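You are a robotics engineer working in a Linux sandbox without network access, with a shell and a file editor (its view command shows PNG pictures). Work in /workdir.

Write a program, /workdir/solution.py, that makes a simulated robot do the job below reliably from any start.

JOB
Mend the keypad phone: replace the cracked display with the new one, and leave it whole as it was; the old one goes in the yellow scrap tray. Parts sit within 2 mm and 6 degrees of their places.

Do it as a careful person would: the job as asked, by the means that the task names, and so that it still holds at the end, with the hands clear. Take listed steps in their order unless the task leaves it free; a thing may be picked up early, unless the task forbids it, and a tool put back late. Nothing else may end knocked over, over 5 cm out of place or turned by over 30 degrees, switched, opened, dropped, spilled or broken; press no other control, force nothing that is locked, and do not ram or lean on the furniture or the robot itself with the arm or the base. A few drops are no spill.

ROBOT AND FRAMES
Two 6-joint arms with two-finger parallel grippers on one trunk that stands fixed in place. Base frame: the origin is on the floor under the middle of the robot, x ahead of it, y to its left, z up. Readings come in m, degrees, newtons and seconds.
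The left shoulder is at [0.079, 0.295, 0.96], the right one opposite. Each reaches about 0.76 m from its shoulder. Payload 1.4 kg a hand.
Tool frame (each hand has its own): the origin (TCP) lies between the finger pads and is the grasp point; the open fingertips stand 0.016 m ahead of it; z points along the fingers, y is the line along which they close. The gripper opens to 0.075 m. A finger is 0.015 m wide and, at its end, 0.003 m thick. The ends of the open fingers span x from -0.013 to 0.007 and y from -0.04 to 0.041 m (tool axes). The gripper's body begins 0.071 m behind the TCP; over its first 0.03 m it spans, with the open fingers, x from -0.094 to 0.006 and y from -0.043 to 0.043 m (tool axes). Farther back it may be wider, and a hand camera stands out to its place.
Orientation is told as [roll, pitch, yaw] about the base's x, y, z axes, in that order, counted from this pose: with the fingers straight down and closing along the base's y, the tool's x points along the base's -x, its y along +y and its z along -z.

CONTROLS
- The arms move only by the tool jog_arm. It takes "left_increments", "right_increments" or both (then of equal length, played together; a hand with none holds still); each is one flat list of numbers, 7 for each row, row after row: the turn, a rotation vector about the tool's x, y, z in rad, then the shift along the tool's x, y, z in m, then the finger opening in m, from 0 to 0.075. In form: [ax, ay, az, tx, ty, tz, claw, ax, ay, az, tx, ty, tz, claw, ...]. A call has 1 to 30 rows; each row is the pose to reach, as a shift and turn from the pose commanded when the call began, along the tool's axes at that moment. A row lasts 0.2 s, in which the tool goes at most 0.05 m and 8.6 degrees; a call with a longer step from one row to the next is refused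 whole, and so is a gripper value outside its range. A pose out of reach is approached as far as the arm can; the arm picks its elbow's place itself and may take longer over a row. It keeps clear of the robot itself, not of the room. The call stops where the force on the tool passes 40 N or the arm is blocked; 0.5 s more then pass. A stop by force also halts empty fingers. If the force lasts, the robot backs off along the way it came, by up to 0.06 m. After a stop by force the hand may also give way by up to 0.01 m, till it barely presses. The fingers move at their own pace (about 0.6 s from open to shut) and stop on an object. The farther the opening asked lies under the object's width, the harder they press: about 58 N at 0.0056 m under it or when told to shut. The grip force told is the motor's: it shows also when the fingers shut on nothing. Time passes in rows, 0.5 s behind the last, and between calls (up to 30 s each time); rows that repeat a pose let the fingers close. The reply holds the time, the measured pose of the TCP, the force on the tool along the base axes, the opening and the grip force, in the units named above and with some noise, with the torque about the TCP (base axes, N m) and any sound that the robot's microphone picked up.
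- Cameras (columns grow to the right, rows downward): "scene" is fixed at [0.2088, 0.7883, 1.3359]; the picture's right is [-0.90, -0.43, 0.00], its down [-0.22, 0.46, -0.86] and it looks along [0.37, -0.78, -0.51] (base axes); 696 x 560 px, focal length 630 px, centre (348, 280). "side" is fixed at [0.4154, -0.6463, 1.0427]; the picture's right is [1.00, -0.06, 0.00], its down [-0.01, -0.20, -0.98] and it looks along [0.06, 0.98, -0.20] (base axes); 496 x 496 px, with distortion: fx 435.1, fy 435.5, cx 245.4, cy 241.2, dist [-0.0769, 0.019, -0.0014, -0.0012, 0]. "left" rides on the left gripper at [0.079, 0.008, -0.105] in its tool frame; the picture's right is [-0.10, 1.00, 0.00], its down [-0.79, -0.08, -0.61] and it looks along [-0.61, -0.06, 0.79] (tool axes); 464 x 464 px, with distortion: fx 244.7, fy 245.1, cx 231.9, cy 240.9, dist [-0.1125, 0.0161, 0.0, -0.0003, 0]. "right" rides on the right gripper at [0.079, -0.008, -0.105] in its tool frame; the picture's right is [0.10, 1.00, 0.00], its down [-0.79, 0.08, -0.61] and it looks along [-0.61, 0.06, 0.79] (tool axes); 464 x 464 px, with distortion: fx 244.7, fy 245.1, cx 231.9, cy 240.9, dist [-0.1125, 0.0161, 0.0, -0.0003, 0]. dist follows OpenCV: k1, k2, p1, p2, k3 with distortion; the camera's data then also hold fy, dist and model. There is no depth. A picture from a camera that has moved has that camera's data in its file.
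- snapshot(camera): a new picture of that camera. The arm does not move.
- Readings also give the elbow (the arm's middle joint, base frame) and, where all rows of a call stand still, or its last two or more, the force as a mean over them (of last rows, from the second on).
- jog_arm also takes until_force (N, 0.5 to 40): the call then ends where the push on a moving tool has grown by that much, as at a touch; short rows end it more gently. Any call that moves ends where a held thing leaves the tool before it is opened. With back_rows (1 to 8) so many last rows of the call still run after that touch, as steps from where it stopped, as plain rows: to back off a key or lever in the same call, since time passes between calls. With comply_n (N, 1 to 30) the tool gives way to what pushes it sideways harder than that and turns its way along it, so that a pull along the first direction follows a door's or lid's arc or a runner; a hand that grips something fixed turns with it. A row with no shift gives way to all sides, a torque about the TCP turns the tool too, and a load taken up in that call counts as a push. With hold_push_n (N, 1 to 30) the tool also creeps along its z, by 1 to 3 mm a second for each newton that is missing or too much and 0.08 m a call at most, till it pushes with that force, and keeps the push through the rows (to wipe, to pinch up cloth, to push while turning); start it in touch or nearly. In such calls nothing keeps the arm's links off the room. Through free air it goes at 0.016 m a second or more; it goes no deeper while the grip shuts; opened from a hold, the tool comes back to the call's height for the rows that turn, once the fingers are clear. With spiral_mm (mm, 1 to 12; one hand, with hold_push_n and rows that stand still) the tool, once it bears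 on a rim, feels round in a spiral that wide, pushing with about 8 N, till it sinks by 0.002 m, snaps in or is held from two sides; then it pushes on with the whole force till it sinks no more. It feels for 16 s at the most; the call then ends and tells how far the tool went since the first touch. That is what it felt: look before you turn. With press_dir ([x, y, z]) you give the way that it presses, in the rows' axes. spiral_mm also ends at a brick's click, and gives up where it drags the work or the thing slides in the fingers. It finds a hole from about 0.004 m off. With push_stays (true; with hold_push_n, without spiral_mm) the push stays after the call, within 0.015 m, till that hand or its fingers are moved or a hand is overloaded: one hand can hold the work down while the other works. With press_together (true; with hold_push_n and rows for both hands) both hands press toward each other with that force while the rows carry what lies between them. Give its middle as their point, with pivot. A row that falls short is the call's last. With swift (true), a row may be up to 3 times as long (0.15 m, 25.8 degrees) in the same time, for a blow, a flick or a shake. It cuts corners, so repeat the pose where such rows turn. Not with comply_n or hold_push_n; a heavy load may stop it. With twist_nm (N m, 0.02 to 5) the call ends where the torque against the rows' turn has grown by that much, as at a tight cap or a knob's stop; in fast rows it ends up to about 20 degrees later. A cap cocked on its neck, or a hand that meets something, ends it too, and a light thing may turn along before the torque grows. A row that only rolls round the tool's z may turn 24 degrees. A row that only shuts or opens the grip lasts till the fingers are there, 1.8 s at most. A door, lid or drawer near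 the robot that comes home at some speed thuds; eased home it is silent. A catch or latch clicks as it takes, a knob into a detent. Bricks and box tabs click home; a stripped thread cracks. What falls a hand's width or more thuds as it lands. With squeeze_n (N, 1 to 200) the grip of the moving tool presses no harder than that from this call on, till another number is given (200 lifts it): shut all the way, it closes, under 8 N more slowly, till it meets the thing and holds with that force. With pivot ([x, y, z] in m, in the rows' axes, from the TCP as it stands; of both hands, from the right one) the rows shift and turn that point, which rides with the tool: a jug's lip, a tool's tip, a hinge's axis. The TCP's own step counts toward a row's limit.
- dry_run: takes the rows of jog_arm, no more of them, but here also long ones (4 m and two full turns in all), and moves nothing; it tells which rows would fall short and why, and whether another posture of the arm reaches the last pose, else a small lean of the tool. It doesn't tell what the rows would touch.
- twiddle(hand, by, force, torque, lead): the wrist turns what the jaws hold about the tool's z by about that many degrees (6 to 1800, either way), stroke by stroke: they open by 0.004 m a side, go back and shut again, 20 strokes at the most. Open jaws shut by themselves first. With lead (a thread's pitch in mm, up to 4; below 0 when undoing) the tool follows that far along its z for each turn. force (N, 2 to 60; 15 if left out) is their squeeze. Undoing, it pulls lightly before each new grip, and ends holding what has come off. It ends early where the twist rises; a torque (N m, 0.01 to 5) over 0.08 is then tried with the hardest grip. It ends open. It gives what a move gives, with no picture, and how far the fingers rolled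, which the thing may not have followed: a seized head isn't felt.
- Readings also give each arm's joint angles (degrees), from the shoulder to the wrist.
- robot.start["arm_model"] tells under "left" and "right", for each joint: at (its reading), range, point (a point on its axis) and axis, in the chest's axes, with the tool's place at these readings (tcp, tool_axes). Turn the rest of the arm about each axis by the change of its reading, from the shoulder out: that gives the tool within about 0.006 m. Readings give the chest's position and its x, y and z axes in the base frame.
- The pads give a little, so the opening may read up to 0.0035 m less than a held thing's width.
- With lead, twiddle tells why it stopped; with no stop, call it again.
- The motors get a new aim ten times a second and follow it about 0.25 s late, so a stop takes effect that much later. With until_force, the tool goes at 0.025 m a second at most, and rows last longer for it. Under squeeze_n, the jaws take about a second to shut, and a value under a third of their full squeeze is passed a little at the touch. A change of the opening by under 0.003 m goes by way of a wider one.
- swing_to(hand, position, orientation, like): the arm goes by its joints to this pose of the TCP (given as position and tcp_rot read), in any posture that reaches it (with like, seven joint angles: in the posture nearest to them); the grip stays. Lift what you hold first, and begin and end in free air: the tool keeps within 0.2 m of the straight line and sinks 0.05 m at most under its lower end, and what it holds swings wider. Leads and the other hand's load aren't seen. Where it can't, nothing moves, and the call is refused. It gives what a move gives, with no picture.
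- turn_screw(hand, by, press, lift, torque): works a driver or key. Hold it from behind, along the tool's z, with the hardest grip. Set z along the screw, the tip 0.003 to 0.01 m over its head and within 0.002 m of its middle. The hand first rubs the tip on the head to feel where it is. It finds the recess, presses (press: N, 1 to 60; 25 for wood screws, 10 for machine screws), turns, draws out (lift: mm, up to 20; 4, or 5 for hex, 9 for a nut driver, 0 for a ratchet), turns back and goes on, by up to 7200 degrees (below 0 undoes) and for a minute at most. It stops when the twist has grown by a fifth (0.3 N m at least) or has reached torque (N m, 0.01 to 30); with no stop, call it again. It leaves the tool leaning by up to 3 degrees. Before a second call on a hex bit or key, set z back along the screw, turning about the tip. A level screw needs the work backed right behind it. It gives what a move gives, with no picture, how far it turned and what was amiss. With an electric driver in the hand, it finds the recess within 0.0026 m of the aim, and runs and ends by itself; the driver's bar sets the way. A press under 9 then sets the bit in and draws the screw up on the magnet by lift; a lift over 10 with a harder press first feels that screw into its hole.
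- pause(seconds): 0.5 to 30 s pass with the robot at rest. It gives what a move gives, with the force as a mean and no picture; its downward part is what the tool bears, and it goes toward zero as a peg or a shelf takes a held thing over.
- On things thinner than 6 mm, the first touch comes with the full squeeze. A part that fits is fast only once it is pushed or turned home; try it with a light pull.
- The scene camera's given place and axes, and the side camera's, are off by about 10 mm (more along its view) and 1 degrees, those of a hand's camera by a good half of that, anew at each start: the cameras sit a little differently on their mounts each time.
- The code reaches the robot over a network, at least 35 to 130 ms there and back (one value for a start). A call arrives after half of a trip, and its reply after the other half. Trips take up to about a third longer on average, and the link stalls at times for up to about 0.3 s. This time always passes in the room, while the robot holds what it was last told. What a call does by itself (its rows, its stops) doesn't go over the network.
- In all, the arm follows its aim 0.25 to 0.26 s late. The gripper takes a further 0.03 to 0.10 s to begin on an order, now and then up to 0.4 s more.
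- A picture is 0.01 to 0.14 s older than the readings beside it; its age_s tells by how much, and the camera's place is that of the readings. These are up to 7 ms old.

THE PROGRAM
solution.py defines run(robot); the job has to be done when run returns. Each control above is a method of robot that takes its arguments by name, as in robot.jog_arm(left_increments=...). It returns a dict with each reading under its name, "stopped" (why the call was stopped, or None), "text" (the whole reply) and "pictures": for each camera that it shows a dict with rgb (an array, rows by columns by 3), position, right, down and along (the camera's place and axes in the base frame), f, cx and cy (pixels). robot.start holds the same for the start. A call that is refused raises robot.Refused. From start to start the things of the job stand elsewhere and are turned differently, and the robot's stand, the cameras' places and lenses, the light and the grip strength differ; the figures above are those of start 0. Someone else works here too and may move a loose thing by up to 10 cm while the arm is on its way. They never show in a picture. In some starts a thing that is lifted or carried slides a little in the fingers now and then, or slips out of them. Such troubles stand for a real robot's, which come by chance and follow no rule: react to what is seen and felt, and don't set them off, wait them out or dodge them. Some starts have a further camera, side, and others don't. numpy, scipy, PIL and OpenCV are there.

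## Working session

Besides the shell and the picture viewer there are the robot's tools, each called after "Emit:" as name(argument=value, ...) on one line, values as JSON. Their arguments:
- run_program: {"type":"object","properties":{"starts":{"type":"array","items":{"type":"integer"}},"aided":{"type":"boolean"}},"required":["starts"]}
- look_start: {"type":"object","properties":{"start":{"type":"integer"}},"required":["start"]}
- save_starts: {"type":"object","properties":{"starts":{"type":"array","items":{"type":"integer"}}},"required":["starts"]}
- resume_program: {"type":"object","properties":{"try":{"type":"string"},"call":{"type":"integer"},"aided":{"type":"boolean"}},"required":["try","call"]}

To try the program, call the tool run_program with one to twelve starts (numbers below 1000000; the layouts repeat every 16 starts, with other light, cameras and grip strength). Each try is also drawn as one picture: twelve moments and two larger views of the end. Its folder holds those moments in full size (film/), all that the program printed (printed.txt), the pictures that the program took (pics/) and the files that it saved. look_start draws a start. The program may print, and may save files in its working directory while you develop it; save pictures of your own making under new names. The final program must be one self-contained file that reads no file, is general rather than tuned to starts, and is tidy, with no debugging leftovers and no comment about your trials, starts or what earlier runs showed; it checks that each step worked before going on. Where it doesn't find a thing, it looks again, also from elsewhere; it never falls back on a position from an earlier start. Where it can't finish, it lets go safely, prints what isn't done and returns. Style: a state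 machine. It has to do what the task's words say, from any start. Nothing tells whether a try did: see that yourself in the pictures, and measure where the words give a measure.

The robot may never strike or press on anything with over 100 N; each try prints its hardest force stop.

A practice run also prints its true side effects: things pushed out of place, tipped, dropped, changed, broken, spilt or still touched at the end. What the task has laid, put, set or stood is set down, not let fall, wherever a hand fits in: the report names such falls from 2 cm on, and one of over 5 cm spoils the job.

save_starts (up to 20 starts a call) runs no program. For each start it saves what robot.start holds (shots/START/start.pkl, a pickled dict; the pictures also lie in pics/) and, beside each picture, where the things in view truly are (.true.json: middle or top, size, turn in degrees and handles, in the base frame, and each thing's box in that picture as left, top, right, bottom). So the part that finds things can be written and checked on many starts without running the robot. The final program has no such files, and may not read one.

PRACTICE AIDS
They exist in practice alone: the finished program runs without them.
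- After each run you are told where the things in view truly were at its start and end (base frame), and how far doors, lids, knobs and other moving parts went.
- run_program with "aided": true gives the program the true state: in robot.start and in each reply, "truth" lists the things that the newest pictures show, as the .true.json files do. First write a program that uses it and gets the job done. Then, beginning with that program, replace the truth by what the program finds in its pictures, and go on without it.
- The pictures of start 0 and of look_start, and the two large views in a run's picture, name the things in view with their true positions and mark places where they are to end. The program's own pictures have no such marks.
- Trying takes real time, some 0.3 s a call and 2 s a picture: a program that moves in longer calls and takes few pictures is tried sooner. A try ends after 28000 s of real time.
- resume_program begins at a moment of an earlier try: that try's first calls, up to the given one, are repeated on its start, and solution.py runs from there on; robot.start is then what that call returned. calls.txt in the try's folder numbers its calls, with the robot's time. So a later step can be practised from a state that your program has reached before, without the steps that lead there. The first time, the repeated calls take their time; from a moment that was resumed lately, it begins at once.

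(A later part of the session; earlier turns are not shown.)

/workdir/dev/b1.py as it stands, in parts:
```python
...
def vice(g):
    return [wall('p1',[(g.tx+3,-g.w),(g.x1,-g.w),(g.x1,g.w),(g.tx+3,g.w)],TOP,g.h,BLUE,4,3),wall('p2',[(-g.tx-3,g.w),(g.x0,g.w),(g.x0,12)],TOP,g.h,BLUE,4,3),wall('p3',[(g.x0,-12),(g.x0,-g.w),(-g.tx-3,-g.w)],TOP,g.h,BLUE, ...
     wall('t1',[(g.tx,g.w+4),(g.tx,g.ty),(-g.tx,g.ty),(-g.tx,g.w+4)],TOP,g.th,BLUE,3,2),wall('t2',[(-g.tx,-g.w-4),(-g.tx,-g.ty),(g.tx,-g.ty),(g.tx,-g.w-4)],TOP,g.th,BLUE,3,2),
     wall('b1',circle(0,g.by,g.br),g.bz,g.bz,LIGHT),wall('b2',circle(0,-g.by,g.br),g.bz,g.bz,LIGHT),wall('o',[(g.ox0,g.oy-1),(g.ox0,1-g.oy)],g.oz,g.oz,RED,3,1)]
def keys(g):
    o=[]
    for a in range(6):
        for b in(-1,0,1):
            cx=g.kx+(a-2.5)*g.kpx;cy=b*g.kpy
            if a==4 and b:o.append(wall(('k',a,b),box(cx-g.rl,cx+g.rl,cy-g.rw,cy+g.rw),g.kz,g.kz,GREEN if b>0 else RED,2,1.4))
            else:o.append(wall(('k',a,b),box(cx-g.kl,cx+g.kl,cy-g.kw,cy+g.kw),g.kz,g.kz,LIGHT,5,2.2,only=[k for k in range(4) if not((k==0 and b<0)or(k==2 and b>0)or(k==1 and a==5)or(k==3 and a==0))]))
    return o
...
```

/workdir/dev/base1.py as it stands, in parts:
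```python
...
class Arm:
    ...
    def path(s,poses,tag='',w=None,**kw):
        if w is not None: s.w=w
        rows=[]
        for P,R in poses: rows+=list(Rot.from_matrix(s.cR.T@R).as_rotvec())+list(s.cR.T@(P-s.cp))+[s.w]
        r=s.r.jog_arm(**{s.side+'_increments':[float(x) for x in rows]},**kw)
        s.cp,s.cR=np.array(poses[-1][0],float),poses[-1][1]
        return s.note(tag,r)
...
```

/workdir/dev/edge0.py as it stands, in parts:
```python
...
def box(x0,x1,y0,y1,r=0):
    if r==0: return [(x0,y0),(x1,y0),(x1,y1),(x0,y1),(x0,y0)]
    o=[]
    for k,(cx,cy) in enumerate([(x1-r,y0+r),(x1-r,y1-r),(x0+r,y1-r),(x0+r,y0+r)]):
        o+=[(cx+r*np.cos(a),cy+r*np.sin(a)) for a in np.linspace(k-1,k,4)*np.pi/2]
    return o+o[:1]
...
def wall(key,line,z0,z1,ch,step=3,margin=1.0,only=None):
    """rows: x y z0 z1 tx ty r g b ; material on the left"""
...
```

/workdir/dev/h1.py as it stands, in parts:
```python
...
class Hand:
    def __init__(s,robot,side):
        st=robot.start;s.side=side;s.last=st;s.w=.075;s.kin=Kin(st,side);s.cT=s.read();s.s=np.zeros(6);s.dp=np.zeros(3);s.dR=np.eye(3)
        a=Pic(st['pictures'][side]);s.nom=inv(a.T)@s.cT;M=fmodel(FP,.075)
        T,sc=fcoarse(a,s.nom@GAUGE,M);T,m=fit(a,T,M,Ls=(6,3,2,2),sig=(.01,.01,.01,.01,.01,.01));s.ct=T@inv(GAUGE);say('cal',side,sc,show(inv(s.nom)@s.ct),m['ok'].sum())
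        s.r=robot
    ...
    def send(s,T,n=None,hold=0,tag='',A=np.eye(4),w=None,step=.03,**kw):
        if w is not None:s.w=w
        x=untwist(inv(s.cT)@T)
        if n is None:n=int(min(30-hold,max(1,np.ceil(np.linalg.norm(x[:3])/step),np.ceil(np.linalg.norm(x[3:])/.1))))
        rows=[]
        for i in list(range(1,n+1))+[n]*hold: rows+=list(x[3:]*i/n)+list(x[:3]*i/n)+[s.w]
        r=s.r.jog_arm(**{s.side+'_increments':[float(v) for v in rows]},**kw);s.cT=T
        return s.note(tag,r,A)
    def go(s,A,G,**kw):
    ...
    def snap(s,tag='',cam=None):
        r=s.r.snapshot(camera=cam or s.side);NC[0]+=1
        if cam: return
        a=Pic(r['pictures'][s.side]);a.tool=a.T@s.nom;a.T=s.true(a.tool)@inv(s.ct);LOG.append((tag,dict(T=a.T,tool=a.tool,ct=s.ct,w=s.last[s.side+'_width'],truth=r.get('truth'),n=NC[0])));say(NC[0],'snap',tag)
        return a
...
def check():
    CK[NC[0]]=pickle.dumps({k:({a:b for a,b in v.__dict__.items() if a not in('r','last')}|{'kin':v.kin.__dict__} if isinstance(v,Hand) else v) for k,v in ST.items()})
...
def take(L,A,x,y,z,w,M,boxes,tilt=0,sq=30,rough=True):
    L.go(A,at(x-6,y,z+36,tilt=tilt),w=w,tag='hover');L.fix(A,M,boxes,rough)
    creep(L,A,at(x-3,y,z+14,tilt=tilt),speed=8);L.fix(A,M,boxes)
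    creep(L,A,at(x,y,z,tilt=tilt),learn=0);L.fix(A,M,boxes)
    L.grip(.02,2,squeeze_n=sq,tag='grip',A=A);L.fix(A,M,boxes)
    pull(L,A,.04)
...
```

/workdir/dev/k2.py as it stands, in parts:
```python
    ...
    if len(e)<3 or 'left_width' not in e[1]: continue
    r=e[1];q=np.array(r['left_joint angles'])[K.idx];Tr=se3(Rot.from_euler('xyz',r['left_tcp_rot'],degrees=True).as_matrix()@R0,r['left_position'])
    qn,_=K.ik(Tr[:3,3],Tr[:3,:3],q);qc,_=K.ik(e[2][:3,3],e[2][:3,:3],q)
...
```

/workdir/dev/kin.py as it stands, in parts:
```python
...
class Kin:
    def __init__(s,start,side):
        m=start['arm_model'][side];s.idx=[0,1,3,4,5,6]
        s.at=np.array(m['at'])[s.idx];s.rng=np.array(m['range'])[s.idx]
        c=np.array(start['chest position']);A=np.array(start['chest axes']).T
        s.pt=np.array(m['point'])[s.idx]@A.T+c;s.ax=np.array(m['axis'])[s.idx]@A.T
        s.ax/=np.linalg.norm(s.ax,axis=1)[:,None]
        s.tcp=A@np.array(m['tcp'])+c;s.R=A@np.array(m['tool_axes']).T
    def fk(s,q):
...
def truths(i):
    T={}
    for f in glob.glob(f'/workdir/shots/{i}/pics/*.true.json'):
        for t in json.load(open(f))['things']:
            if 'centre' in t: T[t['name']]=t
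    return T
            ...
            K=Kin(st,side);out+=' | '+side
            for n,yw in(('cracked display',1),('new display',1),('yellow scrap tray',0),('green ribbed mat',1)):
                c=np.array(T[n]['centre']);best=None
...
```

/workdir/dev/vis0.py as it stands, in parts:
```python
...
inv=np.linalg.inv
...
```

View /tmp/a.png

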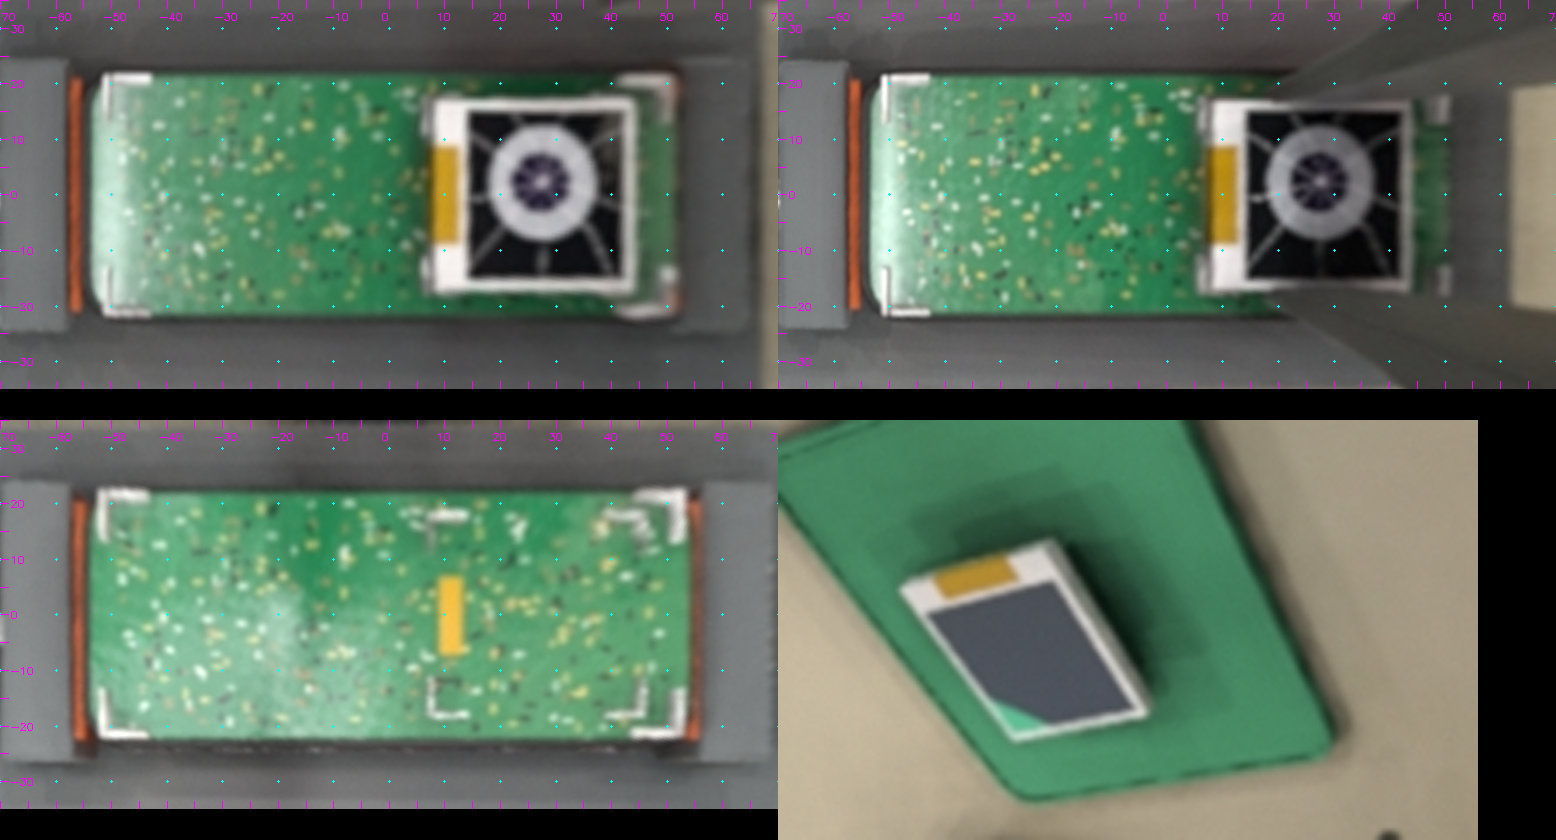

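```bash
cd /workdir; python3 - <<'E'
import sys
sys.path.insert(0,'dev')
from kin import *
for n,t in truths(3).items(): print(n,{k:v for k,v in t.items() if k not in('name','box')})
s=start(3);print([k for k in s]);print(s['pictures']['left'].keys())
E
cat > dev/sol.py <<'E'
"""Mend the keypad phone: swap its cracked display for the new one.

The cover and the display frame (with the keypad on it) are parked on the ribbed mat, the cracked
display goes into the scrap tray, and the new display, the frame and the cover are snapped in.

Lengths are in mm, angles in degrees, and heights count from the bench. A pose is a 4x4 matrix.
A hand's pose is that of the point between its fingertips, unturned when the fingers point down.
"""
from collections import namedtuple
from functools import lru_cache
from itertools import product

import cv2
import numpy as np
from numpy.linalg import inv, norm
from scipy.spatial.transform import Rotation

BENCH = 740.0  # nominal height above the floor; each close look measures it anew


# ---------------------------------------------------------------- poses

def rotation(vector):
    return cv2.Rodrigues(np.radians(np.asarray(vector, float)))[0]


def rigid(turn, place):
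    result = np.eye(4)
    result[:3, :3], result[:3, 3] = turn, place
    return result


def pose(x=0.0, y=0.0, z=0.0, yaw=0.0, pitch=0.0, roll=0.0):
    return rigid(rotation([0, 0, yaw]) @ rotation([0, pitch, 0]) @ rotation([roll, 0, 0]), (x, y, z))


def twist(vector):
    """The pose of a shift (first three numbers) and a rotation vector (last three)."""
    return rigid(rotation(vector[3:]), vector[:3])


def untwist(frame):
    return np.r_[frame[:3, 3], np.degrees(Rotation.from_matrix(frame[:3, :3]).as_rotvec())]


def apply(frame, points):
    return np.asarray(points, float) @ frame[:3, :3].T + frame[:3, 3]


def line(start, goal, stride, least=1):
    """Poses from start to goal, at most stride and 5 degrees apart."""
    step = untwist(inv(start) @ goal)
    count = int(max(least, np.ceil(norm(step[:3]) / stride), np.ceil(norm(step[3:]) / 5)))
    return [start @ twist(step * (i + 1) / count) for i in range(count)]


def yaw_of(frame):
    return np.degrees(np.arctan2(frame[1, 0], frame[0, 0]))


def lean_of(frame):
    return np.degrees(np.arccos(np.clip(frame[2, 2], -1, 1)))


def levelled(frame):
    return pose(*frame[:3, 3], yaw_of(frame))


def raised(frame, height):
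    return pose(z=height) @ frame


def apart(one, other):
    """Level distance between two poses."""
    return norm(one[:2, 3] - other[:2, 3])


def from_base(position):
    return 1000 * np.asarray(position, float) - (0, 0, BENCH)


# ---------------------------------------------------------------- what the things look like

# Weights on red, green and blue that grow across an edge, going into the thing.
LIGHT, DARK, RED, GREEN, YELLOW, SLATE = range(6)
COLOURS = np.array([[1 / 3, 1 / 3, 1 / 3], [-1 / 3, -1 / 3, -1 / 3], [1, -.5, -.5],
                    [-.75, 1, -.25], [.5, .5, -1], [-2.05, -.05, 1.95]], np.float32)
UNSEEN = np.nan


def rectangle(x0, x1, y0, y1, radius=0.0):
    """A closed line, counter-clockwise. With a radius, every fourth piece is a straight side."""
    if not radius:
        return [(x0, y0), (x1, y0), (x1, y1), (x0, y1), (x0, y0)]
    centres = rectangle(x0 + radius, x1 - radius, y0 + radius, y1 - radius)[1:]
    points = [(x + radius * np.cos(a), y + radius * np.sin(a)) for k, (x, y) in enumerate(centres)
              for a in np.linspace(k - 1, k, 4) * np.pi / 2]
    return points[-1:] + points


def circle(x, y, radius):
    return [(x + radius * np.cos(a), y + radius * np.sin(a)) for a in np.linspace(0, 2 * np.pi, 13)]


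def edge(corners, top, colour, foot=None, step=3.0, margin=1.5, without=()):
    """Points along a line with the thing on its left: x, y, top, foot, tangent and colour.

    Where the wall under the line faces the camera, the edge shows at the foot of that wall."""
    rows = []
    for k, (a, b) in enumerate(zip(np.array(corners, float), np.array(corners[1:], float))):
        length = norm(b - a)
        count = 0 if k in without else max(1, int((length - 2 * margin) / step) + 1)
        for along in np.linspace(margin, length - margin, count) if count != 1 else [length / 2]:
            rows.append([*(a + (b - a) * along / length), top, top if foot is None else foot,
                         *((b - a) / length), 0, colour])
    return np.reshape(rows, (-1, 8))


class Shape:
    """The edges of a thing, its bounding box and the blocks that may hide some of the edges."""

    def __init__(self, edges, size, blocks=()):
        self.edges = np.vstack(edges)
        self.size = np.array(size, float)
        self.blocks = np.reshape(blocks, (-1, 3, 2))
        self.radius = norm(self.edges[:, :2], axis=1).max()
        self.corners = np.array(list(product((-.5, .5), (-.5, .5), (0, 1)))) * self.size

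    def outline(self, eye):
        """Places, tangents and colours of the edge points that show from eye."""
        x, y, top, foot, dx, dy = self.edges.T[:6]
        facing = (eye[0] - x) * dy - (eye[1] - y) * dx > np.where(np.isnan(foot), .1 * (eye[2] - top), 0)
        points = np.c_[x, y, np.where(facing, foot, top)]
        shown = ~np.isnan(points[:, 2])
        for block in self.blocks:
            with np.errstate(all='ignore'):
                cuts = (block - points[..., None]) / (eye - points)[..., None]
            enter, leave = cuts.min(2).max(1), cuts.max(2).min(1)
            shown &= ~((leave > enter) & (enter > 0))
        return points[shown], self.edges[shown, 4:7], self.edges[shown, 7].astype(int)

    def distance(self, point):
        """Level distance of a point, given in the thing's frame, from the bounding box."""
        return norm(np.maximum(np.abs(point[:2]) - self.size[:2] / 2, 0))


def vice_edges():
    x0, x1, side, tab, reach = -92.0, 91.3, 45.0, 11.6, 66.7
    edges = [edge([(tab + 3, -side), (x1, -side), (x1, side), (tab + 3, side)], 9.25, SLATE, UNSEEN, 4, 3),
             edge([(-tab - 3, side), (x0, side), (x0, 12)], 9.25, SLATE, UNSEEN, 4, 3),
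             edge([(x0, -12), (x0, -side), (-tab - 3, -side)], 9.25, SLATE, UNSEEN, 4, 3),
             edge([(-58.3, 20.5), (-58.3, -20.5)], 30.5, RED),
             edge(rectangle(-44, 3, -22.3, 22.3), 35, GREEN, without=(1, 3))]
    for sign in (1, -1):
        corners = sign * np.array([(tab, side + 4), (tab, reach), (-tab, reach), (-tab, side + 4)])
        edges += [edge(corners, 5.15, SLATE, UNSEEN), edge(circle(0, sign * 57.15, 4.85), 8.0, LIGHT)]
    return edges


def cover_edges(base=0.0):
    return [edge(rectangle(-55.6, 56.0, -23.95, 23.95, 7.45), base + 7.8, RED, base + .3, 4, without=(12,)),
            edge(rectangle(12.65, 43.2, -16.65, 16.65)[::-1], base + 9, RED, margin=2),
            edge(rectangle(-43.0, -.5, -16.7, 16.7)[::-1], base + 9, RED, margin=2, without=(2,))]


def frame_edges():
    edges = [edge(rectangle(14.1, 42.5, -15.3, 15.3)[::-1], 5, LIGHT, margin=2),
             edge(rectangle(6, 50.7, -20.3, 20.3), 5, LIGHT, margin=2, without=(3,)),
             edge([(-49.9, 11), (-49.9, -11)], 1, LIGHT)]
    for row, column in product(range(6), (-1, 0, 1)):
        x, y = 7 * row - 39.5, 11 * column
        if row == 4 and column:
            key = rectangle(x - 3.2, x + 3.2, y - 5.15, y + 5.15)
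            edges.append(edge(key, 8, GREEN if column > 0 else RED, step=2))
        else:
            outer = np.flatnonzero([column < 0, row == 5, column > 0, row == 0])
            edges.append(edge(rectangle(x - 2.8, x + 2.8, y - 4.8, y + 4.8), 8, LIGHT, None, 5, 2.2, outer))
    return edges


def display_edges():
    body = [(-17.75, -11), (-17.75, -17.4), (18.8, -17.4), (18.8, 17.4), (-17.75, 17.4), (-17.75, 11)]
    return [edge(body, 4, LIGHT, step=2),
            edge(rectangle(-11.65, 16.25, -15.1, 15.1), 4, DARK, step=2),
            edge(rectangle(-17.75, -13.65, -8.7, 8.7), 4, YELLOW, step=2, without=(3,))]


def slab_edges(length, width, height, radius, colour):
    corners = rectangle(-length / 2, length / 2, -width / 2, width / 2, radius)
    return [edge(corners, height, colour, 0, length / 25, 3, [k for k in range(16) if k % 4])]


Rib = namedtuple('Rib', 'y length width top')
RIBS = Rib(-70.3, 35.4, 27.6, 14), Rib(5.2, 83, 25.8, 14), Rib(78.3, 84, 28.2, 18)
VICE_BLOCKS = [(-53, 53, -21, 21, 10, 34), (-72, -59, -25, 25, 10, 29), (59, 72, -25, 25, 10, 29),
               (-100, -86, -9, 9, 12, 30), (-90, 86, -44, 44, 0, 7)]
VICE = Shape(vice_edges(), (200, 134, 43), VICE_BLOCKS)
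CLOSED_PHONE = Shape(vice_edges() + cover_edges(33), VICE.size, VICE_BLOCKS)
RIBBED_MAT = Shape(slab_edges(190, 230, 2, 4, GREEN)
                   + [edge(rectangle(-r.length / 2, r.length / 2, r.y - r.width / 2, r.y + r.width / 2),
                           r.top, LIGHT, step=4) for r in RIBS], (190, 230, 18))
SPARES_MAT = Shape(slab_edges(90, 90, 2, 4, GREEN), (90, 90, 14))
TRAY = Shape(slab_edges(120, 100, 28, 8, YELLOW), (120, 100, 28))
COVER = Shape(cover_edges(), (112, 48, 9))
FRAME = Shape(frame_edges(), (100, 40, 8))
DISPLAY = Shape(display_edges(), (36, 34, 4))

# The outline of one finger: along the hand's x, outward from the pad, and up from the fingertip.
FINGER = np.array([(-11.2, 13.2, 54.05), (-9.23, 5.71, 30.93), (-6.12, 2.84, .29), (-6.12, 0, .29),
                   (7.29, 0, 1.43), (34.95, 0, 41.92)])
FINGER_ROOT = np.array([(64.0, 0, 82.0), (-12.6, 45, 71.0)])


def fingers(opening):
    rows = []
    for sign in (1, -1):
        corners = (FINGER + (0, opening / 2, 0)) * (1, sign, 1)
        for a, b, count in zip(corners, corners[1:], (12, 12, 1, 6, 14)):
            for along in np.linspace(.12, .88, count) if count > 1 else (.45, .55):
                point = a + (b - a) * along
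                rows.append([*point, point[2], *(sign * (b - a) / norm(b - a)), DARK])
    return Shape([rows], (0, 0, 0))


# ---------------------------------------------------------------- finding things in pictures

Sighting = namedtuple('Sighting', 'pose matched shown')


def camera_pose(picture):
    u, _, vt = np.linalg.svd(np.transpose([picture['right'], picture['down'], picture['along']]))
    return rigid(u @ vt, from_base(picture['position']))


def white_balance(picture):
    """Gains that bring the bench and the walls to an even grey."""
    pixels = np.asarray(picture['rgb'], np.float32)[:280].reshape(-1, 3)
    total = pixels.sum(1) + 1
    pale = (total > np.median(total)) & (np.abs(pixels / total[:, None] - 1 / 3).max(1) < .09)
    return 190 / np.median(pixels[pale], 0)


class View:
    """One picture, the pose of its camera, and a mask of what is in the way."""

    def __init__(self, picture, gains):
        self.rgb = np.asarray(picture['rgb'], np.float32) * gains.astype(np.float32)
        self.focal = np.array([picture['f'], picture.get('fy') or picture['f']], float)
        self.centre = np.array([picture['cx'], picture['cy']], float) - .5
        self.distortion = np.array(picture.get('dist') or np.zeros(5), float)
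        self.pose = camera_pose(picture)
        self.mask = np.zeros(self.rgb.shape[:2], np.uint8)

    def project(self, frame, points):
        """Pixels of points given in a frame; those far outside the view land outside the picture."""
        points = apply(inv(self.pose) @ frame, points)
        depth = np.maximum(points[..., 2], norm(points[..., :2], axis=-1) / 2 + 1e-6)
        x, y = points[..., 0] / depth, points[..., 1] / depth
        k1, k2, p1, p2, k3 = self.distortion
        r = x * x + y * y
        gain = 1 + r * (k1 + r * (k2 + r * k3))
        bent = np.stack([x * gain + 2 * p1 * x * y + p2 * (r + 2 * x * x),
                         y * gain + 2 * p2 * x * y + p1 * (r + 2 * y * y)], -1)
        return bent * self.focal + self.centre

    @staticmethod
    def sample(image, pixels, outside=None):
        pixels = pixels.astype(np.float32)
        border = cv2.BORDER_REPLICATE if outside is None else cv2.BORDER_CONSTANT
        return cv2.remap(image, pixels[..., 0], pixels[..., 1], cv2.INTER_LINEAR, None, border, outside or 0)

    def masked(self, outlines):
        """The mask with these polygons of pixels added."""
        added = np.zeros_like(self.mask)
        for pixels in outlines:
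            cv2.fillPoly(added, [np.round(pixels).astype(np.int32)], 255)
        return self.mask | cv2.dilate(added, np.ones((7, 7), np.uint8))

    def without(self, things):
        return self.masked(cv2.convexHull(self.project(t.pose, t.shape.corners).astype(np.float32))[:, 0]
                           for t in things)

    def patches(self, colour, height, least, most):
        """Poses at the middles of the patches of a colour whose area, at that height, fits."""
        cell, origin = 4.0, np.array([100.0, -600.0])
        grid = np.stack(np.meshgrid(np.arange(180), np.arange(340)), -1) * cell + origin
        pixels = self.project(pose(z=height), np.dstack([grid, np.zeros(grid.shape[:2])]))
        rgb = self.sample(self.rgb, pixels, 0)
        strong = rgb @ COLOURS[colour] > {RED: .6, GREEN: .25, YELLOW: .6}[colour] * (rgb.mean(2) + 20)
        if colour == RED:
            strong &= rgb[..., 1] < .55 * rgb[..., 0]
        strong = cv2.morphologyEx(strong.astype(np.uint8), cv2.MORPH_CLOSE, np.ones((5, 5), np.uint8))
        _, _, stats, middles = cv2.connectedComponentsWithStats(strong)
        areas = stats[:, cv2.CC_STAT_AREA] * cell ** 2
        return [pose(*(middles[k] * cell + origin)) for k in np.argsort(-areas)
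                if k and least < areas[k] < most][:4]

    def search(self, shape, guess, reach, turn, mask):
        """The likeliest poses in the plane of guess, within reach and turn of it."""
        eye = (inv(guess) @ self.pose)[:3, 3]
        cell = 1.6 * norm(eye) / self.focal[0]
        shifts, rim = int(reach / cell) + 1, int(shape.radius / cell) + 2
        axis = cell * np.arange(-shifts - rim, shifts + rim + 1)
        soft = cv2.GaussianBlur(self.rgb, (0, 0), .8)

        @lru_cache(None)
        def slopes(level, colour):
            pixels = self.project(guess, np.stack(np.meshgrid(axis, axis, [level * cell]), -1)[:, :, 0])
            down, across = np.gradient(cv2.GaussianBlur(self.sample(soft, pixels) @ COLOURS[colour], (0, 0), .7))
            return (across - 1j * down) * (self.sample(mask, pixels, 255) == 0)

        span, found = 2 * shifts + 1, []
        turns = int(np.ceil(np.radians(turn) * shape.radius / (2 * cell)))
        for yaw in np.linspace(-turn, turn, 2 * turns + 1):
            turned = pose(yaw=yaw)
            points, tangents, colours = shape.outline(apply(inv(turned), eye))
            points, tangents = apply(turned, points), apply(turned, tangents)
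            tangents -= (eye - points) * (tangents[:, 2] / (eye - points)[:, 2])[:, None]
            inward = np.exp(1j * np.arctan2(tangents[:, 0], -tangents[:, 1])).astype(np.complex64)
            cells = np.round(points / cell).astype(int) + (rim, rim, 0)
            score = np.zeros((span, span), np.float32)
            for k in range(0, len(points), len(points) // 120 + 1):
                column, row, level = cells[k]
                slope = slopes(level, colours[k])[row:row + span, column:column + span]
                score += np.clip((slope * inward[k]).real, -4, 10)
            row, column = np.unravel_index(score.argmax(), score.shape)
            found.append((score.max(), guess @ pose((column - shifts) * cell, (row - shifts) * cell, 0, yaw)))
        best = []
        for _, frame in sorted(found, key=lambda item: -item[0]):
            if all(np.abs(apply(frame - other, shape.corners)).max() > 4 * cell for other in best):
                best.append(frame)
            if len(best) == 3:
                break
        return best

    def match(self, shape, frame, span, mask):
        """For each edge point in view: its place, its normal, and the picture's edge within span."""
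        points, tangents, colours = shape.outline((inv(frame) @ self.pose)[:3, 3])
        pixels = self.project(frame, points)
        shown = self.sample(mask, pixels[None], 255)[0] == 0
        shown &= ((pixels > 3) & (pixels < np.array(mask.shape[::-1]) - 4)).all(1)
        points, pixels, colours = points[shown], pixels[shown], colours[shown]
        along = self.project(frame, points + .1 * tangents[shown]) - pixels
        along /= norm(along, axis=1, keepdims=True) + 1e-12
        normals = along[:, ::-1] * (1, -1)
        if not len(points):
            return points, normals, pixels, np.zeros(0)
        steps = np.arange(-span - 1, span + 1.01, .5)
        across = pixels[:, None] + normals[:, None] * steps[:, None]
        rgb = sum(self.sample(self.rgb, across + side * along[:, None]) for side in (-1.5, 0, 1.5)) / 3
        profile = (rgb * COLOURS[colours][:, None]).sum(-1)
        slope, middles = (profile[:, 3:] - profile[:, :-3]) / 1.5, steps[3:] - .75
        peaks = (slope[:, 1:-1] >= slope[:, :-2]) & (slope[:, 1:-1] >= slope[:, 2:]) & (slope[:, 1:-1] > 2.5)
        best = 1 + (peaks * slope[:, 1:-1] * np.exp(-.5 * (middles[1:-1] / span) ** 2)).argmax(1)
        before, peak, after = (slope[np.arange(len(best)), best + k] for k in (-1, 0, 1))
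        offsets = middles[best] + .25 * (before - after) / np.minimum(before - 2 * peak + after, -1e-6)
        return points, normals, pixels, np.where(peaks.any(1), offsets, np.inf)

    def fit(self, shape, guess, slack, mask):
        """Draw the shape onto the picture's edges; slack tells how far each of its six freedoms may go."""
        change, weight = np.zeros(6), 1 / np.square(slack)
        for span in (5, 4, 3, 2, 2):
            points, normals, pixels, offsets = self.match(shape, guess @ twist(change), span, mask)
            hit = np.isfinite(offsets)
            points, normals = points[hit], normals[hit]
            wanted = (pixels[hit] * normals).sum(1) + offsets[hit]
            for _ in range(3):
                errors = np.array([(self.project(guess @ twist(change + step), points) * normals).sum(1) - wanted
                                   for step in .01 * np.eye(7, 6, -1)])
                slopes = (errors[1:] - errors[0]) / .01
                trusted = slopes / (1 + (errors[0] / (span / 5)) ** 2)
                change -= np.linalg.solve(trusted @ slopes.T + np.diag(weight), trusted @ errors[0] + weight * change)
        offsets = self.match(shape, guess @ twist(change), 2, mask)[3]
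        return Sighting(guess @ twist(change), int((np.abs(offsets) < .8).sum()), len(offsets))

    def locate(self, shape, guess, slack, reach=0, turn=0, heights=(0,), mask=None, check=None):
        """The pose of the shape near guess, or None where the picture does not bear one out."""
        mask = self.mask if mask is None else mask
        starts = [guess] if not reach else [start for z in heights for start in
                                            self.search(shape, guess @ pose(z=z), reach, turn, mask)]
        sightings = [self.fit(shape, start, slack, mask) for start in starts]
        good = [s for s in sightings if s.matched > max(.6 * s.shown, .2 * len(shape.edges))
                and (check is None or check(self, s.pose))]
        return max(good, key=lambda s: 3 * s.matched - s.shown).pose if good else None


def is_cracked(view, frame):
    """Cracks show bright on the glass of a display, while whole glass is even."""
    glass = np.stack(np.meshgrid(np.linspace(-8, 12, 11), np.linspace(-7, 10, 11), [4]), -1)[:, :, 0]
    low, high = np.percentile(view.sample(view.rgb, view.project(frame, glass)).mean(2), (12, 88))
    return high - low > 40


def is_whole(view, frame):
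    return not is_cracked(view, frame)


# ---------------------------------------------------------------- the robot

TOOL = rigid(np.diag([-1, 1, -1]), (0, 0, 15))  # the TCP in the frame of the fingertips
JOINTS = [0, 1, 3, 4, 5, 6]  # the readings that belong to real joints
UPRIGHT = np.array([0, 1, 1, 1, 0, 0], bool)  # the joints that move the hand in the arm's plane
FRICTION = np.array([.22, .6, .35, .4, .35, .35])  # by how much a moving joint trails its aim
STIFFNESS = np.array([1.4, 1.4, 1.4, .17, .17, .17])  # N m for each degree that it trails
LEAST_ELBOW = 42


class Setback(Exception):
    """A move did not go as meant."""


class Link:
    """Passes calls to the robot and counts the catches that snap shut, less those that pop open."""

    def __init__(self, robot):
        self.robot, self.catches = robot, 0
        self.gains = {name: white_balance(picture) for name, picture in robot.start['pictures'].items()}

    def call(self, name, **arguments):
        reply = getattr(self.robot, name)(**arguments)
        for text in reply['text'].splitlines():
            if text.startswith('heard'):
                self.catches += text.count('snap') - text.count('pop')
        return reply

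    def picture(self, camera):
        return self.call('snapshot', camera=camera)['pictures'][camera]


class Arm:
    """Kinematics, from the arm model that the robot tells."""

    def __init__(self, start, side):
        model = start['arm_model'][side]
        chest = rigid(np.transpose(start['chest axes']), from_base(start['chest position']))
        self.zero = np.array(model['at'], float)[JOINTS]
        self.limits = np.array(model['range'], float)[JOINTS].T
        self.points = apply(chest, 1000 * np.array(model['point'])[JOINTS])
        self.axes = np.array(model['axis'])[JOINTS] @ chest[:3, :3].T
        self.axes /= norm(self.axes, axis=1, keepdims=True)
        tip = chest @ rigid(np.transpose(model['tool_axes']), 1000 * np.array(model['tcp'])) @ inv(TOOL)
        self.tip = twist(untwist(tip))

    def forward(self, joints):
        """The hand's pose, and its motion for one degree of each joint."""
        frame, points, axes = np.eye(4), [], []
        for point, axis, angle in zip(self.points, self.axes, joints - self.zero):
            points.append(apply(frame, point))
            axes.append(frame[:3, :3] @ axis)
            turn = rotation(axis * angle)
            frame = frame @ rigid(turn, point - turn @ point)
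        frame = frame @ self.tip
        return frame, np.c_[np.radians(np.cross(axes, frame[:3, 3] - points)), axes].T

    def inverse(self, goal, joints):
        """The joint angles for a pose, or None where it is out of reach."""
        scale = np.array([1, 1, 1, 5, 5, 5])
        for _ in range(30):
            frame, motion = self.forward(joints)
            error = scale * untwist(rigid(goal[:3, :3] @ frame[:3, :3].T, (goal - frame)[:3, 3]))
            if norm(error) < .005:
                return joints
            motion = motion * scale[:, None]
            step = np.linalg.solve(motion.T @ motion + .02 * np.eye(6), motion.T @ error)
            joints = np.clip(joints + step * min(1, 20 / np.abs(step).max()), *self.limits)
        return None


class Hand:
    """One arm with its gripper and camera. Its readings are corrected by what the camera sees."""

    def __init__(self, link, side):
        self.link, self.side = link, side
        start = link.robot.start
        self.arm = Arm(start, side)
        self.home = pose(270, 370 if side == 'left' else -320, 200)
        self.lean, self.rise = np.eye(3), 0.0
        self.read(start)
        self.aim, self.opening, self.holding = self.reading, 75.0, None
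        view = View(start['pictures'][side], link.gains[side])
        self.nominal_mount = inv(self.reading) @ view.pose
        tips = view.locate(fingers(self.width), self.reading, (10, 10, 10, .6, .6, .6), 24, 0, range(-12, 13, 6))
        self.mount = self.nominal_mount if tips is None else inv(tips) @ view.pose

    def read(self, reply):
        self.angles = reply[self.side + '_joint angles']
        self.width = 1000 * reply[self.side + '_width']
        turn = Rotation.from_euler('xyz', reply[self.side + '_tcp_rot'], degrees=True).as_matrix()
        self.reading = rigid(turn, from_base(reply[self.side + '_position'])) @ pose(z=-TOOL[2, 3])

    @property
    def pose(self):
        return rigid(self.lean @ self.reading[:3, :3], self.reading[:3, 3] + (0, 0, self.rise))

    @property
    def joints(self):
        near = np.array(self.angles, float)[JOINTS]
        exact = self.arm.inverse(self.reading, near)
        return near if exact is None else exact

    def solve(self, goal, near):
        return self.arm.inverse(rigid(self.lean.T @ goal[:3, :3], goal[:3, 3] - (0, 0, self.rise)), near)

    def reaches(self, goal, spare=0):
        joints = self.solve(goal, self.arm.zero)
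        return (joints is not None and joints[2] > LEAST_ELBOW + spare
                and np.abs(joints - self.arm.limits).min() > 3 + spare)

    def view(self, picture=None):
        picture = picture or self.link.picture(self.side)
        view = View(picture, self.link.gains[self.side])
        self.reading = view.pose @ inv(self.nominal_mount)
        view.pose = self.pose @ self.mount
        finger = np.r_[FINGER, FINGER_ROOT] + (0, self.width / 2, 0)
        outlines = [view.project(self.pose, finger * (1, sign, 1)) for sign in (1, -1)]
        view.mask = view.masked(outlines)
        view.mask[int(min(outline[-2, 1] for outline in outlines)):] = 255
        return view

    def level(self, view, seen):
        """Correct the hand's height and lean by a thing that lies flat on the bench; give its true pose."""
        relative = inv(self.pose) @ seen
        self.lean = rotation(np.degrees(np.cross(seen[:3, 2], (0, 0, 1)))) @ self.lean
        self.rise -= (self.pose @ relative)[2, 3]
        view.pose = self.pose @ self.mount
        return levelled(self.pose @ relative)

    def anchor_aim(self):
        """Make the arm's aim known again by telling it to go where it stands."""
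        self.aim = self.reading
        turn = Rotation.from_matrix(self.aim[:3, :3]).as_euler('xyz', degrees=True)
        place = ((self.aim @ TOOL)[:3, 3] + (0, 0, BENCH)) / 1000
        try:
            self.read(self.link.call('swing_to', hand=self.side, position=place.tolist(),
                                     orientation=turn.tolist(), like=list(self.angles)))
        except self.link.robot.Refused:
            pass

    def send(self, aims, **options):
        """Play these aims, one a row."""
        aims = [aim for start, goal in zip([self.aim] + aims, aims) for aim in line(start, goal, 35)]
        for first in range(0, len(aims), 30):
            rows, batch = [], aims[first:first + 30]
            for aim in batch:
                step = untwist(inv(self.aim @ TOOL) @ aim @ TOOL)
                rows += [*np.radians(step[3:]), *(step[:3] / 1000), self.opening / 1000]
            reply = self.link.call('jog_arm', **{self.side + '_increments': [float(v) for v in rows]}, **options)
            self.read(reply)
            self.aim = batch[-1]
            if reply['stopped']:
                self.anchor_aim()
                raise Setback(f'the arm stopped: {reply["stopped"]}')
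            if self.holding and self.width < self.holding.width - 4:
                raise Setback(f'the {self.holding.name} left the fingers')

    def follow(self, path, fine=False):
        """Go through these poses, each joint's aim leading by as much as friction holds it back.

        In a fine move the sideways joints get there early and are shaken free of their friction."""
        joints = [self.joints]
        for goal in path:
            joints.append(self.solve(goal, joints[-1]))
            if joints[-1] is None:
                raise Setback('a pose is out of reach')
        joints, count = np.array(joints), len(path)
        aims = joints[1:] + FRICTION * np.clip(np.diff(joints, axis=0) * count / .25, -1, 1)
        if fine:
            rows = np.arange(1, count + 1)
            shake = (-1.0) ** rows * (1.7 - 1.3 * rows / count) * (rows < count)
            aims = np.where(UPRIGHT, aims, joints[np.minimum(2 * rows, count)] + np.outer(shake, FRICTION))
        self.send([self.arm.forward(aim)[0] for aim in aims])

    def move(self, goal, stride=12):
        self.follow(line(self.pose, goal, stride))

    def creep(self, goal):
        self.follow(line(self.pose, goal, max(1.5, norm((goal - self.pose)[:3, 3]) / 16), 7), fine=True)

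    def nudge(self, height):
        self.send(line(self.aim, raised(self.aim, height), 2, 2))

    def press(self, force, wiggle=0.0):
        """Push straight down with this force, and circle the aim by wiggle."""
        joints = self.joints
        torques = -force * np.degrees(self.arm.forward(joints)[1][2]) / 1000
        aim = self.arm.forward(joints + torques / STIFFNESS)[0]
        circling = [pose(wiggle * np.cos(a), wiggle * np.sin(a)) @ aim for a in np.arange(8) * np.pi / 2]
        self.send(line(self.aim, aim, 4) + (circling + [aim] if wiggle else []))

    def relax(self):
        self.press(-.5)

    def grip(self, opening, squeeze=None):
        self.opening = opening
        self.send([self.aim] * 2, **({'squeeze_n': squeeze} if squeeze else {}))


# ---------------------------------------------------------------- the things on the bench

class Fixture:
    """A thing that lies flat on the bench. It is spotted by a patch: colour, height and range of area."""

    def __init__(self, name, shape, patch):
        self.name, self.shape, self.patch, self.pose = name, shape, patch, None

    def distance(self, frame):
        return self.shape.distance((inv(self.pose) @ frame)[:3, 3])


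class Part:
    """A part of the phone. Its place is kept relative to the fixture or the hand that bears it."""

    def __init__(self, name, shape, seat, grip_x, depths, width, opening, squeeze, clear, pushes, check=None):
        self.name, self.shape, self.check = name, shape, check
        self.seat = seat  # its pose in the vice
        self.grip_x, self.depths = grip_x, depths  # fingertips: along it, and least and most above its bottom
        self.width, self.opening, self.squeeze = width, opening, squeeze
        self.clear = clear  # the height above its seat from which on nothing touches it
        self.pushes = pushes  # rising forces with which it is pushed home
        self.base, self.offset, self.fast = None, np.eye(4), False

    @property
    def pose(self):
        return self.base.pose @ self.offset

    def put(self, base, frame):
        self.base, self.offset = base, inv(base.pose) @ frame

    def grip(self, tilt, turn=0):
        """The hand's pose in the part's frame, with the fingers tilted away from the robot."""
        return pose(self.grip_x, 0, np.mean(self.depths) + 6.7 * np.sin(np.radians(tilt)), turn, -tilt)


def display(name, check):
    return Part(name, DISPLAY, pose(26, 0, 35), 0, (0.0, 2.4), 33, 45, 25, 4, (6, 9, 12, 15), check)


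# ---------------------------------------------------------------- the job

Step = namedtuple('Step', 'part fixture goals')  # goals: the part's possible poses on the fixture

HIGH, LOW = 63, 48  # heights of the fingertips on their way: over the phone, and elsewhere
TILTS = range(0, 29, 4)
MOST_TILT = 37
MOST_TRIES = 8
NEAR = (6, 6, 4, 1.5, 1.5, 4)  # slack of a fit: a fixture seen from close by
FAR = (20, 20, 15, 3, 3, 6)  # a fixture seen from afar
LYING = (6, 6, 3, 2, 2, 6)  # a part that lies where it was put
FALLEN = (8, 8, 10, 12, 12, 8)  # a part that may lie anyhow
HELD = (4, 1, 3, 2, 5, 2)  # a part between the fingers


class Job:
    """The state machine. Each state is a method that returns the next state, or None at the end."""

    def __init__(self, robot):
        self.link = Link(robot)
        self.hands = [Hand(self.link, 'left'), Hand(self.link, 'right')]
        self.hand = self.hands[0]
        self.vice = Fixture('phone', CLOSED_PHONE, (RED, 40, 1500, 11000))
        self.mat = Fixture('ribbed mat', RIBBED_MAT, (GREEN, 2, 12000, 60000))
        self.spares = Fixture('spares mat', SPARES_MAT, (GREEN, 2, 2500, 11000))
        self.tray = Fixture('scrap tray', TRAY, (YELLOW, 14, 3000, 24000))
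        self.fixtures = [self.vice, self.mat, self.spares, self.tray]
        self.cover = Part('cover', COVER, pose(0, 0, 33), 0, (1.0, 5.0), 47.4, 66, 45, 11, (7, 13, 19, 25, 30))
        self.frame = Part('display frame', FRAME, pose(0, 0, 35), 18, (0.2, 3.2), 39.3, 53, 35, 6, (6, 10, 14, 18))
        self.old, self.new = display('cracked display', is_cracked), display('new display', is_whole)
        self.parts = [self.cover, self.frame, self.old, self.new]
        self.steps = [Step(self.cover, self.mat, lambda: [self.mat.pose @ pose(0, RIBS[2].y, 10.5)]),
                      Step(self.frame, self.mat, lambda: [self.mat.pose @ pose(0, RIBS[1].y, 13.6)]),
                      Step(self.old, self.tray, self.tray_goals)]
        self.steps += [Step(part, self.vice, lambda part=part: [self.vice.pose @ part.seat])
                       for part in (self.new, self.frame, self.cover)]
        self.tries = 0
        self.grip = None  # the hand's planned pose in the frame of the part
        self.stopover = None  # a free place on the bench, where one grip cannot do the whole way

    def run(self):
        state = self.survey
        while state:
            print(state.__name__, self.part.name if self.steps else '')
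            try:
                state = state()
            except (Setback, self.link.robot.Refused) as setback:
                print(setback)
                self.tries += 1
                state = None if state == self.finish else self.recover if self.tries < MOST_TRIES else self.finish
        for step in self.steps:
            print(f'Not done: the {step.part.name} is not put in its place on the {step.fixture.name}.')

    @property
    def part(self):
        return self.steps[0].part

    # ---- seeing

    def placed_parts(self):
        return [part for part in self.parts if part.base]

    def nearest_fixture(self, frame):
        return min(self.fixtures, key=lambda fixture: fixture.distance(frame))

    def spot(self, view, fixture):
        """Look for a fixture all over the picture."""
        mask = view.without([self.hand.holding] if self.hand.holding else [])
        for guess in view.patches(*fixture.patch):
            seen = view.locate(fixture.shape, guess, FAR, fixture.shape.radius / 2, 90, mask=mask)
            if seen is not None:
                fixture.pose = pose(*seen[:2, 3], 0, yaw_of(seen))
                return True
        return False

    def fixed_views(self):
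        for camera in ('scene', 'side'):
            if camera in self.link.gains:
                yield View(self.link.picture(camera), self.link.gains[camera])

    def wide_views(self):
        """Views of the whole bench, each from another place."""
        yield from self.fixed_views()
        for y in (150, 330, -30, -200):
            outlook = pose(370, y, 180)
            hands = [self.hand] if self.hand.holding else self.hands
            hand = next((hand for hand in hands if hand.reaches(outlook)), None)
            if hand:
                self.use(hand)
                self.travel(outlook)
                yield hand.view()

    def look(self, reach=0):
        """Take a picture with the working hand, and find the held part and the nearest fixture in it."""
        hand = self.hand
        view = hand.view()
        if hand.holding:
            self.see_held(view, hand.holding)
        fixture = self.nearest_fixture(hand.pose)
        mask = view.without(self.placed_parts())
        for more, turn in ((reach, 8), (45, 20)):
            seen = view.locate(fixture.shape, fixture.pose, NEAR, more, turn, mask=mask)
            if seen is not None:
                fixture.pose = hand.level(view, seen)
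                return view, fixture
        return view, None

    def see_held(self, view, part):
        for reach in (0, 15):
            seen = view.locate(part.shape, part.pose, HELD, reach, 4)
            if seen is not None:
                part.put(self.hand, seen)
                return
        print(f'the {part.name} is not made out between the fingers')

    def see_part(self, view, slack=LYING, reach=0, turn=0, heights=(0,), guess=None):
        part = self.part
        guess = part.pose if guess is None else guess
        seen = view.locate(part.shape, guess, slack, reach, turn, heights, check=part.check)
        if seen is not None and not part.fast:
            part.put(self.nearest_fixture(seen), seen)
        return seen is not None

    # ---- moving

    def clearance(self, frame):
        return HIGH if self.vice.pose is None or self.vice.distance(frame) < 45 else LOW

    def above(self, frame):
        return raised(frame, max(22, self.clearance(frame) - frame[2, 3]))

    def travel(self, goal):
        """Rise clear, then go to goal on a low way that passes over everything."""
        hand = self.hand
        lack = self.clearance(hand.pose) - hand.pose[2, 3]
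        if lack > 6:
            hand.move(raised(hand.pose, lack))
        hand.follow([raised(p, max(0, self.clearance(p) - p[2, 3])) for p in line(hand.pose, goal, 22)])

    def withdraw(self):
        hand = self.hand
        if apart(hand.pose, hand.home) > 30:
            hand.move(raised(hand.pose, max(0, HIGH - hand.pose[2, 3])))
            self.travel(hand.home)

    def use(self, hand):
        if hand is not self.hand:
            self.withdraw()
            self.hand = hand

    def let_go(self):
        hand, part = self.hand, self.hand.holding
        hand.relax()
        part.put(self.nearest_fixture(part.pose), part.pose)
        hand.holding = None
        hand.grip(part.opening)
        hand.move(self.above(hand.pose), 5)

    # ---- planning

    def tray_goals(self):
        """Poses just over the tray's floor that face a shoulder, nose up where the reach calls for it."""
        goals = []
        for pitch, hand in product(range(0, MOST_TILT, 6), self.hands):
            x, y = self.tray.pose[:2, 3] - hand.arm.points[0, :2]
            facing = pose(*self.tray.pose[:3, 3], np.degrees(np.arctan2(y, x)))
            goals.append(facing @ pose(-10, 0, 7 + 18 * np.sin(np.radians(pitch)), 0, -pitch))
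        return goals

    def free_places(self):
        """Poses on the bare bench beside the vice, where the part and the fingers have room."""
        room = self.part.shape.radius + 22
        others = [part for part in self.placed_parts() if part is not self.part]
        spots = [self.vice.pose @ pose(x, y) for x in range(-100, 21, 30) for y in range(-330, 331, 30)]
        spots = [spot for spot in spots if self.nearest_fixture(spot).distance(spot) > room
                 and all(apart(spot, other.pose) > room + other.shape.radius for other in others)]
        spots.sort(key=lambda spot: apart(spot, self.part.pose))
        return [spot @ pose(yaw=yaw) for yaw in (0, 60, -60) for spot in spots[:10]]

    def workable(self, hand, frame, spare=0):
        return lean_of(frame) < MOST_TILT and hand.reaches(frame, spare) and hand.reaches(self.above(frame), spare)

    def choose_grip(self, source, goals):
        """The least tilted hand and grip that can take the part at source and bring it to a goal."""
        hands = sorted(self.hands, key=lambda hand: hand is not self.hand)
        for tilt, hand, turn in product(TILTS, hands, (0, 180)):
            grip = self.part.grip(tilt, turn)
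            if self.workable(hand, source @ grip, 3) and any(self.workable(hand, g @ grip, 3) for g in goals):
                return hand, grip
        return None

    def goal(self):
        """Where the held part is to go, or None if this hand cannot bring it there."""
        goals = self.steps[0].goals() if self.stopover is None else [self.stopover]
        return next((g for g in goals if self.workable(self.hand, g @ inv(self.part.offset))), None)

    # ---- states

    def survey(self):
        pictures = self.link.robot.start['pictures']
        views = [hand.view(pictures[hand.side]) for hand in self.hands]
        for hand in self.hands:
            hand.anchor_aim()
        self.hand = self.hands[1]
        self.use(self.hands[0])
        missing = [f for f in self.fixtures if not any(self.spot(view, f) for view in views)]
        for view in self.wide_views() if missing else ():
            missing = [f for f in missing if not self.spot(view, f)]
            if not missing:
                break
        if missing:
            print('Not found:', ', '.join(f.name for f in missing))
            return self.finish
        self.vice.shape = VICE
        for part in (self.cover, self.frame, self.old):
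            part.base, part.offset, part.fast = self.vice, part.seat, True
        square = pose(*self.spares.pose[:2, 3], 14, (yaw_of(self.spares.pose) + 45) % 90 - 45)
        self.new.put(self.spares, square)
        return self.plan

    def plan(self):
        self.tries += 1
        if self.tries > MOST_TRIES:
            return self.finish
        source, goals = self.part.pose, self.steps[0].goals()
        choice, self.stopover = self.choose_grip(source, goals), None
        for place in () if choice else self.free_places():
            choice = self.choose_grip(source, [place])
            if choice and self.choose_grip(place, goals):
                self.stopover = place
                break
            choice = None
        if not choice:
            print(f'No hand reaches the {self.part.name} and its place.')
            return self.finish
        self.use(choice[0])
        self.grip = choice[1]
        return self.approach

    def approach(self):
        part = self.part
        expected = part.pose
        self.hand.opening = part.opening
        self.travel(raised(self.above(expected @ self.grip), 8))
        view, _ = self.look(25)
        if not self.see_part(view, LYING, 20, 10):
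            return self.search
        moved = untwist(inv(expected) @ part.pose)
        return self.plan if norm(moved[:3]) > 30 or norm(moved[3:]) > 12 else self.grasp

    def grasp(self):
        hand, part = self.hand, self.part
        play = min(3.5, (part.opening - part.width) / 2 - 2.5)
        for height in (12, 1.5):
            hand.creep(part.pose @ raised(self.grip, height))
            if not self.see_part(self.look()[0]):
                return self.search
            error = (inv(part.pose) @ hand.pose - self.grip)[:3, 3]
            if abs(error[1]) > play or abs(error[0]) > 5:
                return self.plan
        for _ in range(3):
            excess = (inv(part.pose) @ hand.pose - self.grip)[2, 3]
            if excess > .5:
                hand.nudge(-excess)
        hand.relax()
        hand.grip(part.width - 12, part.squeeze)
        seen = self.see_part(self.look()[0])
        depth = np.mean(part.depths) + (inv(part.pose) @ hand.pose - self.grip)[2, 3]
        if not seen or abs(hand.width - part.width) > 2 or not part.depths[0] - .5 < depth < part.depths[1]:
            hand.grip(part.opening)
            return self.plan
        part.put(hand, part.pose)
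        hand.holding = part
        return self.lift

    def lift(self):
        """Draw the part straight up, out of its catches if it has any."""
        hand, part = self.hand, self.part
        start, fast, part.fast = hand.pose, part.fast, False
        hand.move(raised(start, 24), 2 if fast else 3)
        for _ in range(4):
            if hand.pose[2, 3] > start[2, 3] + 10:
                return self.carry
            hand.nudge(10)
        part.fast = fast
        self.let_go()
        return self.plan

    def carry(self):
        hand, part, fixture = self.hand, self.part, self.steps[0].fixture
        for _ in range(4):
            goal = self.goal()
            if goal is None:
                break
            self.travel(self.above(goal @ inv(part.offset)))
            view, found = self.look(25)
            if self.stopover is not None:
                return self.set_down
            if found is not fixture:
                if not (self.spot(view, fixture) or any(self.spot(v, fixture) for v in self.wide_views())):
                    break
            elif self.goal() is not None and apart(self.goal(), part.pose) < 20:
                return self.seat if fixture is self.vice else self.set_down
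        self.tries += 1
        self.stopover = next((p for p in self.free_places() if self.workable(hand, p @ inv(part.offset))), None)
        return self.carry if self.stopover is not None and self.tries < MOST_TRIES else self.finish

    def set_down(self):
        hand, part = self.hand, self.part
        for height in (12, -1):
            goal = self.goal()
            if goal is None:
                return self.carry
            hand.creep(raised(goal, height) @ inv(part.offset))
            if height > 0:
                found = self.look()[1]
                if self.stopover is None and found is not self.steps[0].fixture:
                    return self.carry
        self.let_go()
        view, _ = self.look()
        seen = self.see_part(view, LYING, 20, 15) or self.see_part(view, FALLEN, 30, 30, (0, -8))
        if self.stopover is not None:
            return self.plan
        fixture = self.steps[0].fixture
        if not seen and fixture is not self.tray:
            return self.search
        return self.advance if fixture.distance(part.pose) == 0 and part.pose[2, 3] < 25 else self.plan

    def seat_error(self):
        return untwist(inv(self.vice.pose @ self.part.seat) @ self.part.pose)

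    def seat(self):
        hand, part = self.hand, self.part
        catches, lead = self.link.catches, np.zeros(2)
        for _ in range(6):
            hand.creep(self.vice.pose @ part.seat @ pose(*lead, part.clear) @ inv(part.offset))
            found = self.look()[1]
            error = self.seat_error()
            if found is self.vice and norm(error[:2]) < 1.2 and abs(error[5]) < 1.5:
                hand.creep(self.vice.pose @ part.seat @ pose(*lead, 0) @ inv(part.offset))
                for force in part.pushes:
                    hand.press(force, 2)
                    if self.link.catches > catches or self.seat_error()[2] > 3:
                        break
                if self.link.catches > catches:
                    self.let_go()
                    return self.inspect
                self.look()
                hand.relax()
            lead = np.clip(lead - .4 * error[:2], -2, 2)
            hand.move(raised(hand.pose, part.clear + 12 - self.seat_error()[2]), 4)
        raise Setback(f'the {part.name} does not snap in')

    def inspect(self):
        view, found = self.look()
        if found is not self.vice or not self.see_part(view):
            return self.search
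        error = self.seat_error()
        if norm(error[:3]) > 1.5 or norm(error[3:]) > 3:
            return self.plan
        self.part.base, self.part.offset, self.part.fast = self.vice, self.part.seat, True
        return self.advance

    def advance(self):
        self.steps.pop(0)
        self.tries = 0
        return self.plan if self.steps else self.finish

    def recover(self):
        """After a setback: go on if the part is still held, else look where it is."""
        hand, part = self.hand, self.hand.holding
        if not self.part.base:
            return self.survey
        if part:
            hand.grip(hand.opening)
            return self.carry
        return self.search

    def search(self):
        """Look for the part from higher up, round the place where it was last, then from other places."""
        part = self.part
        last = pose(*part.pose[:2, 3], 0, yaw_of(part.pose))
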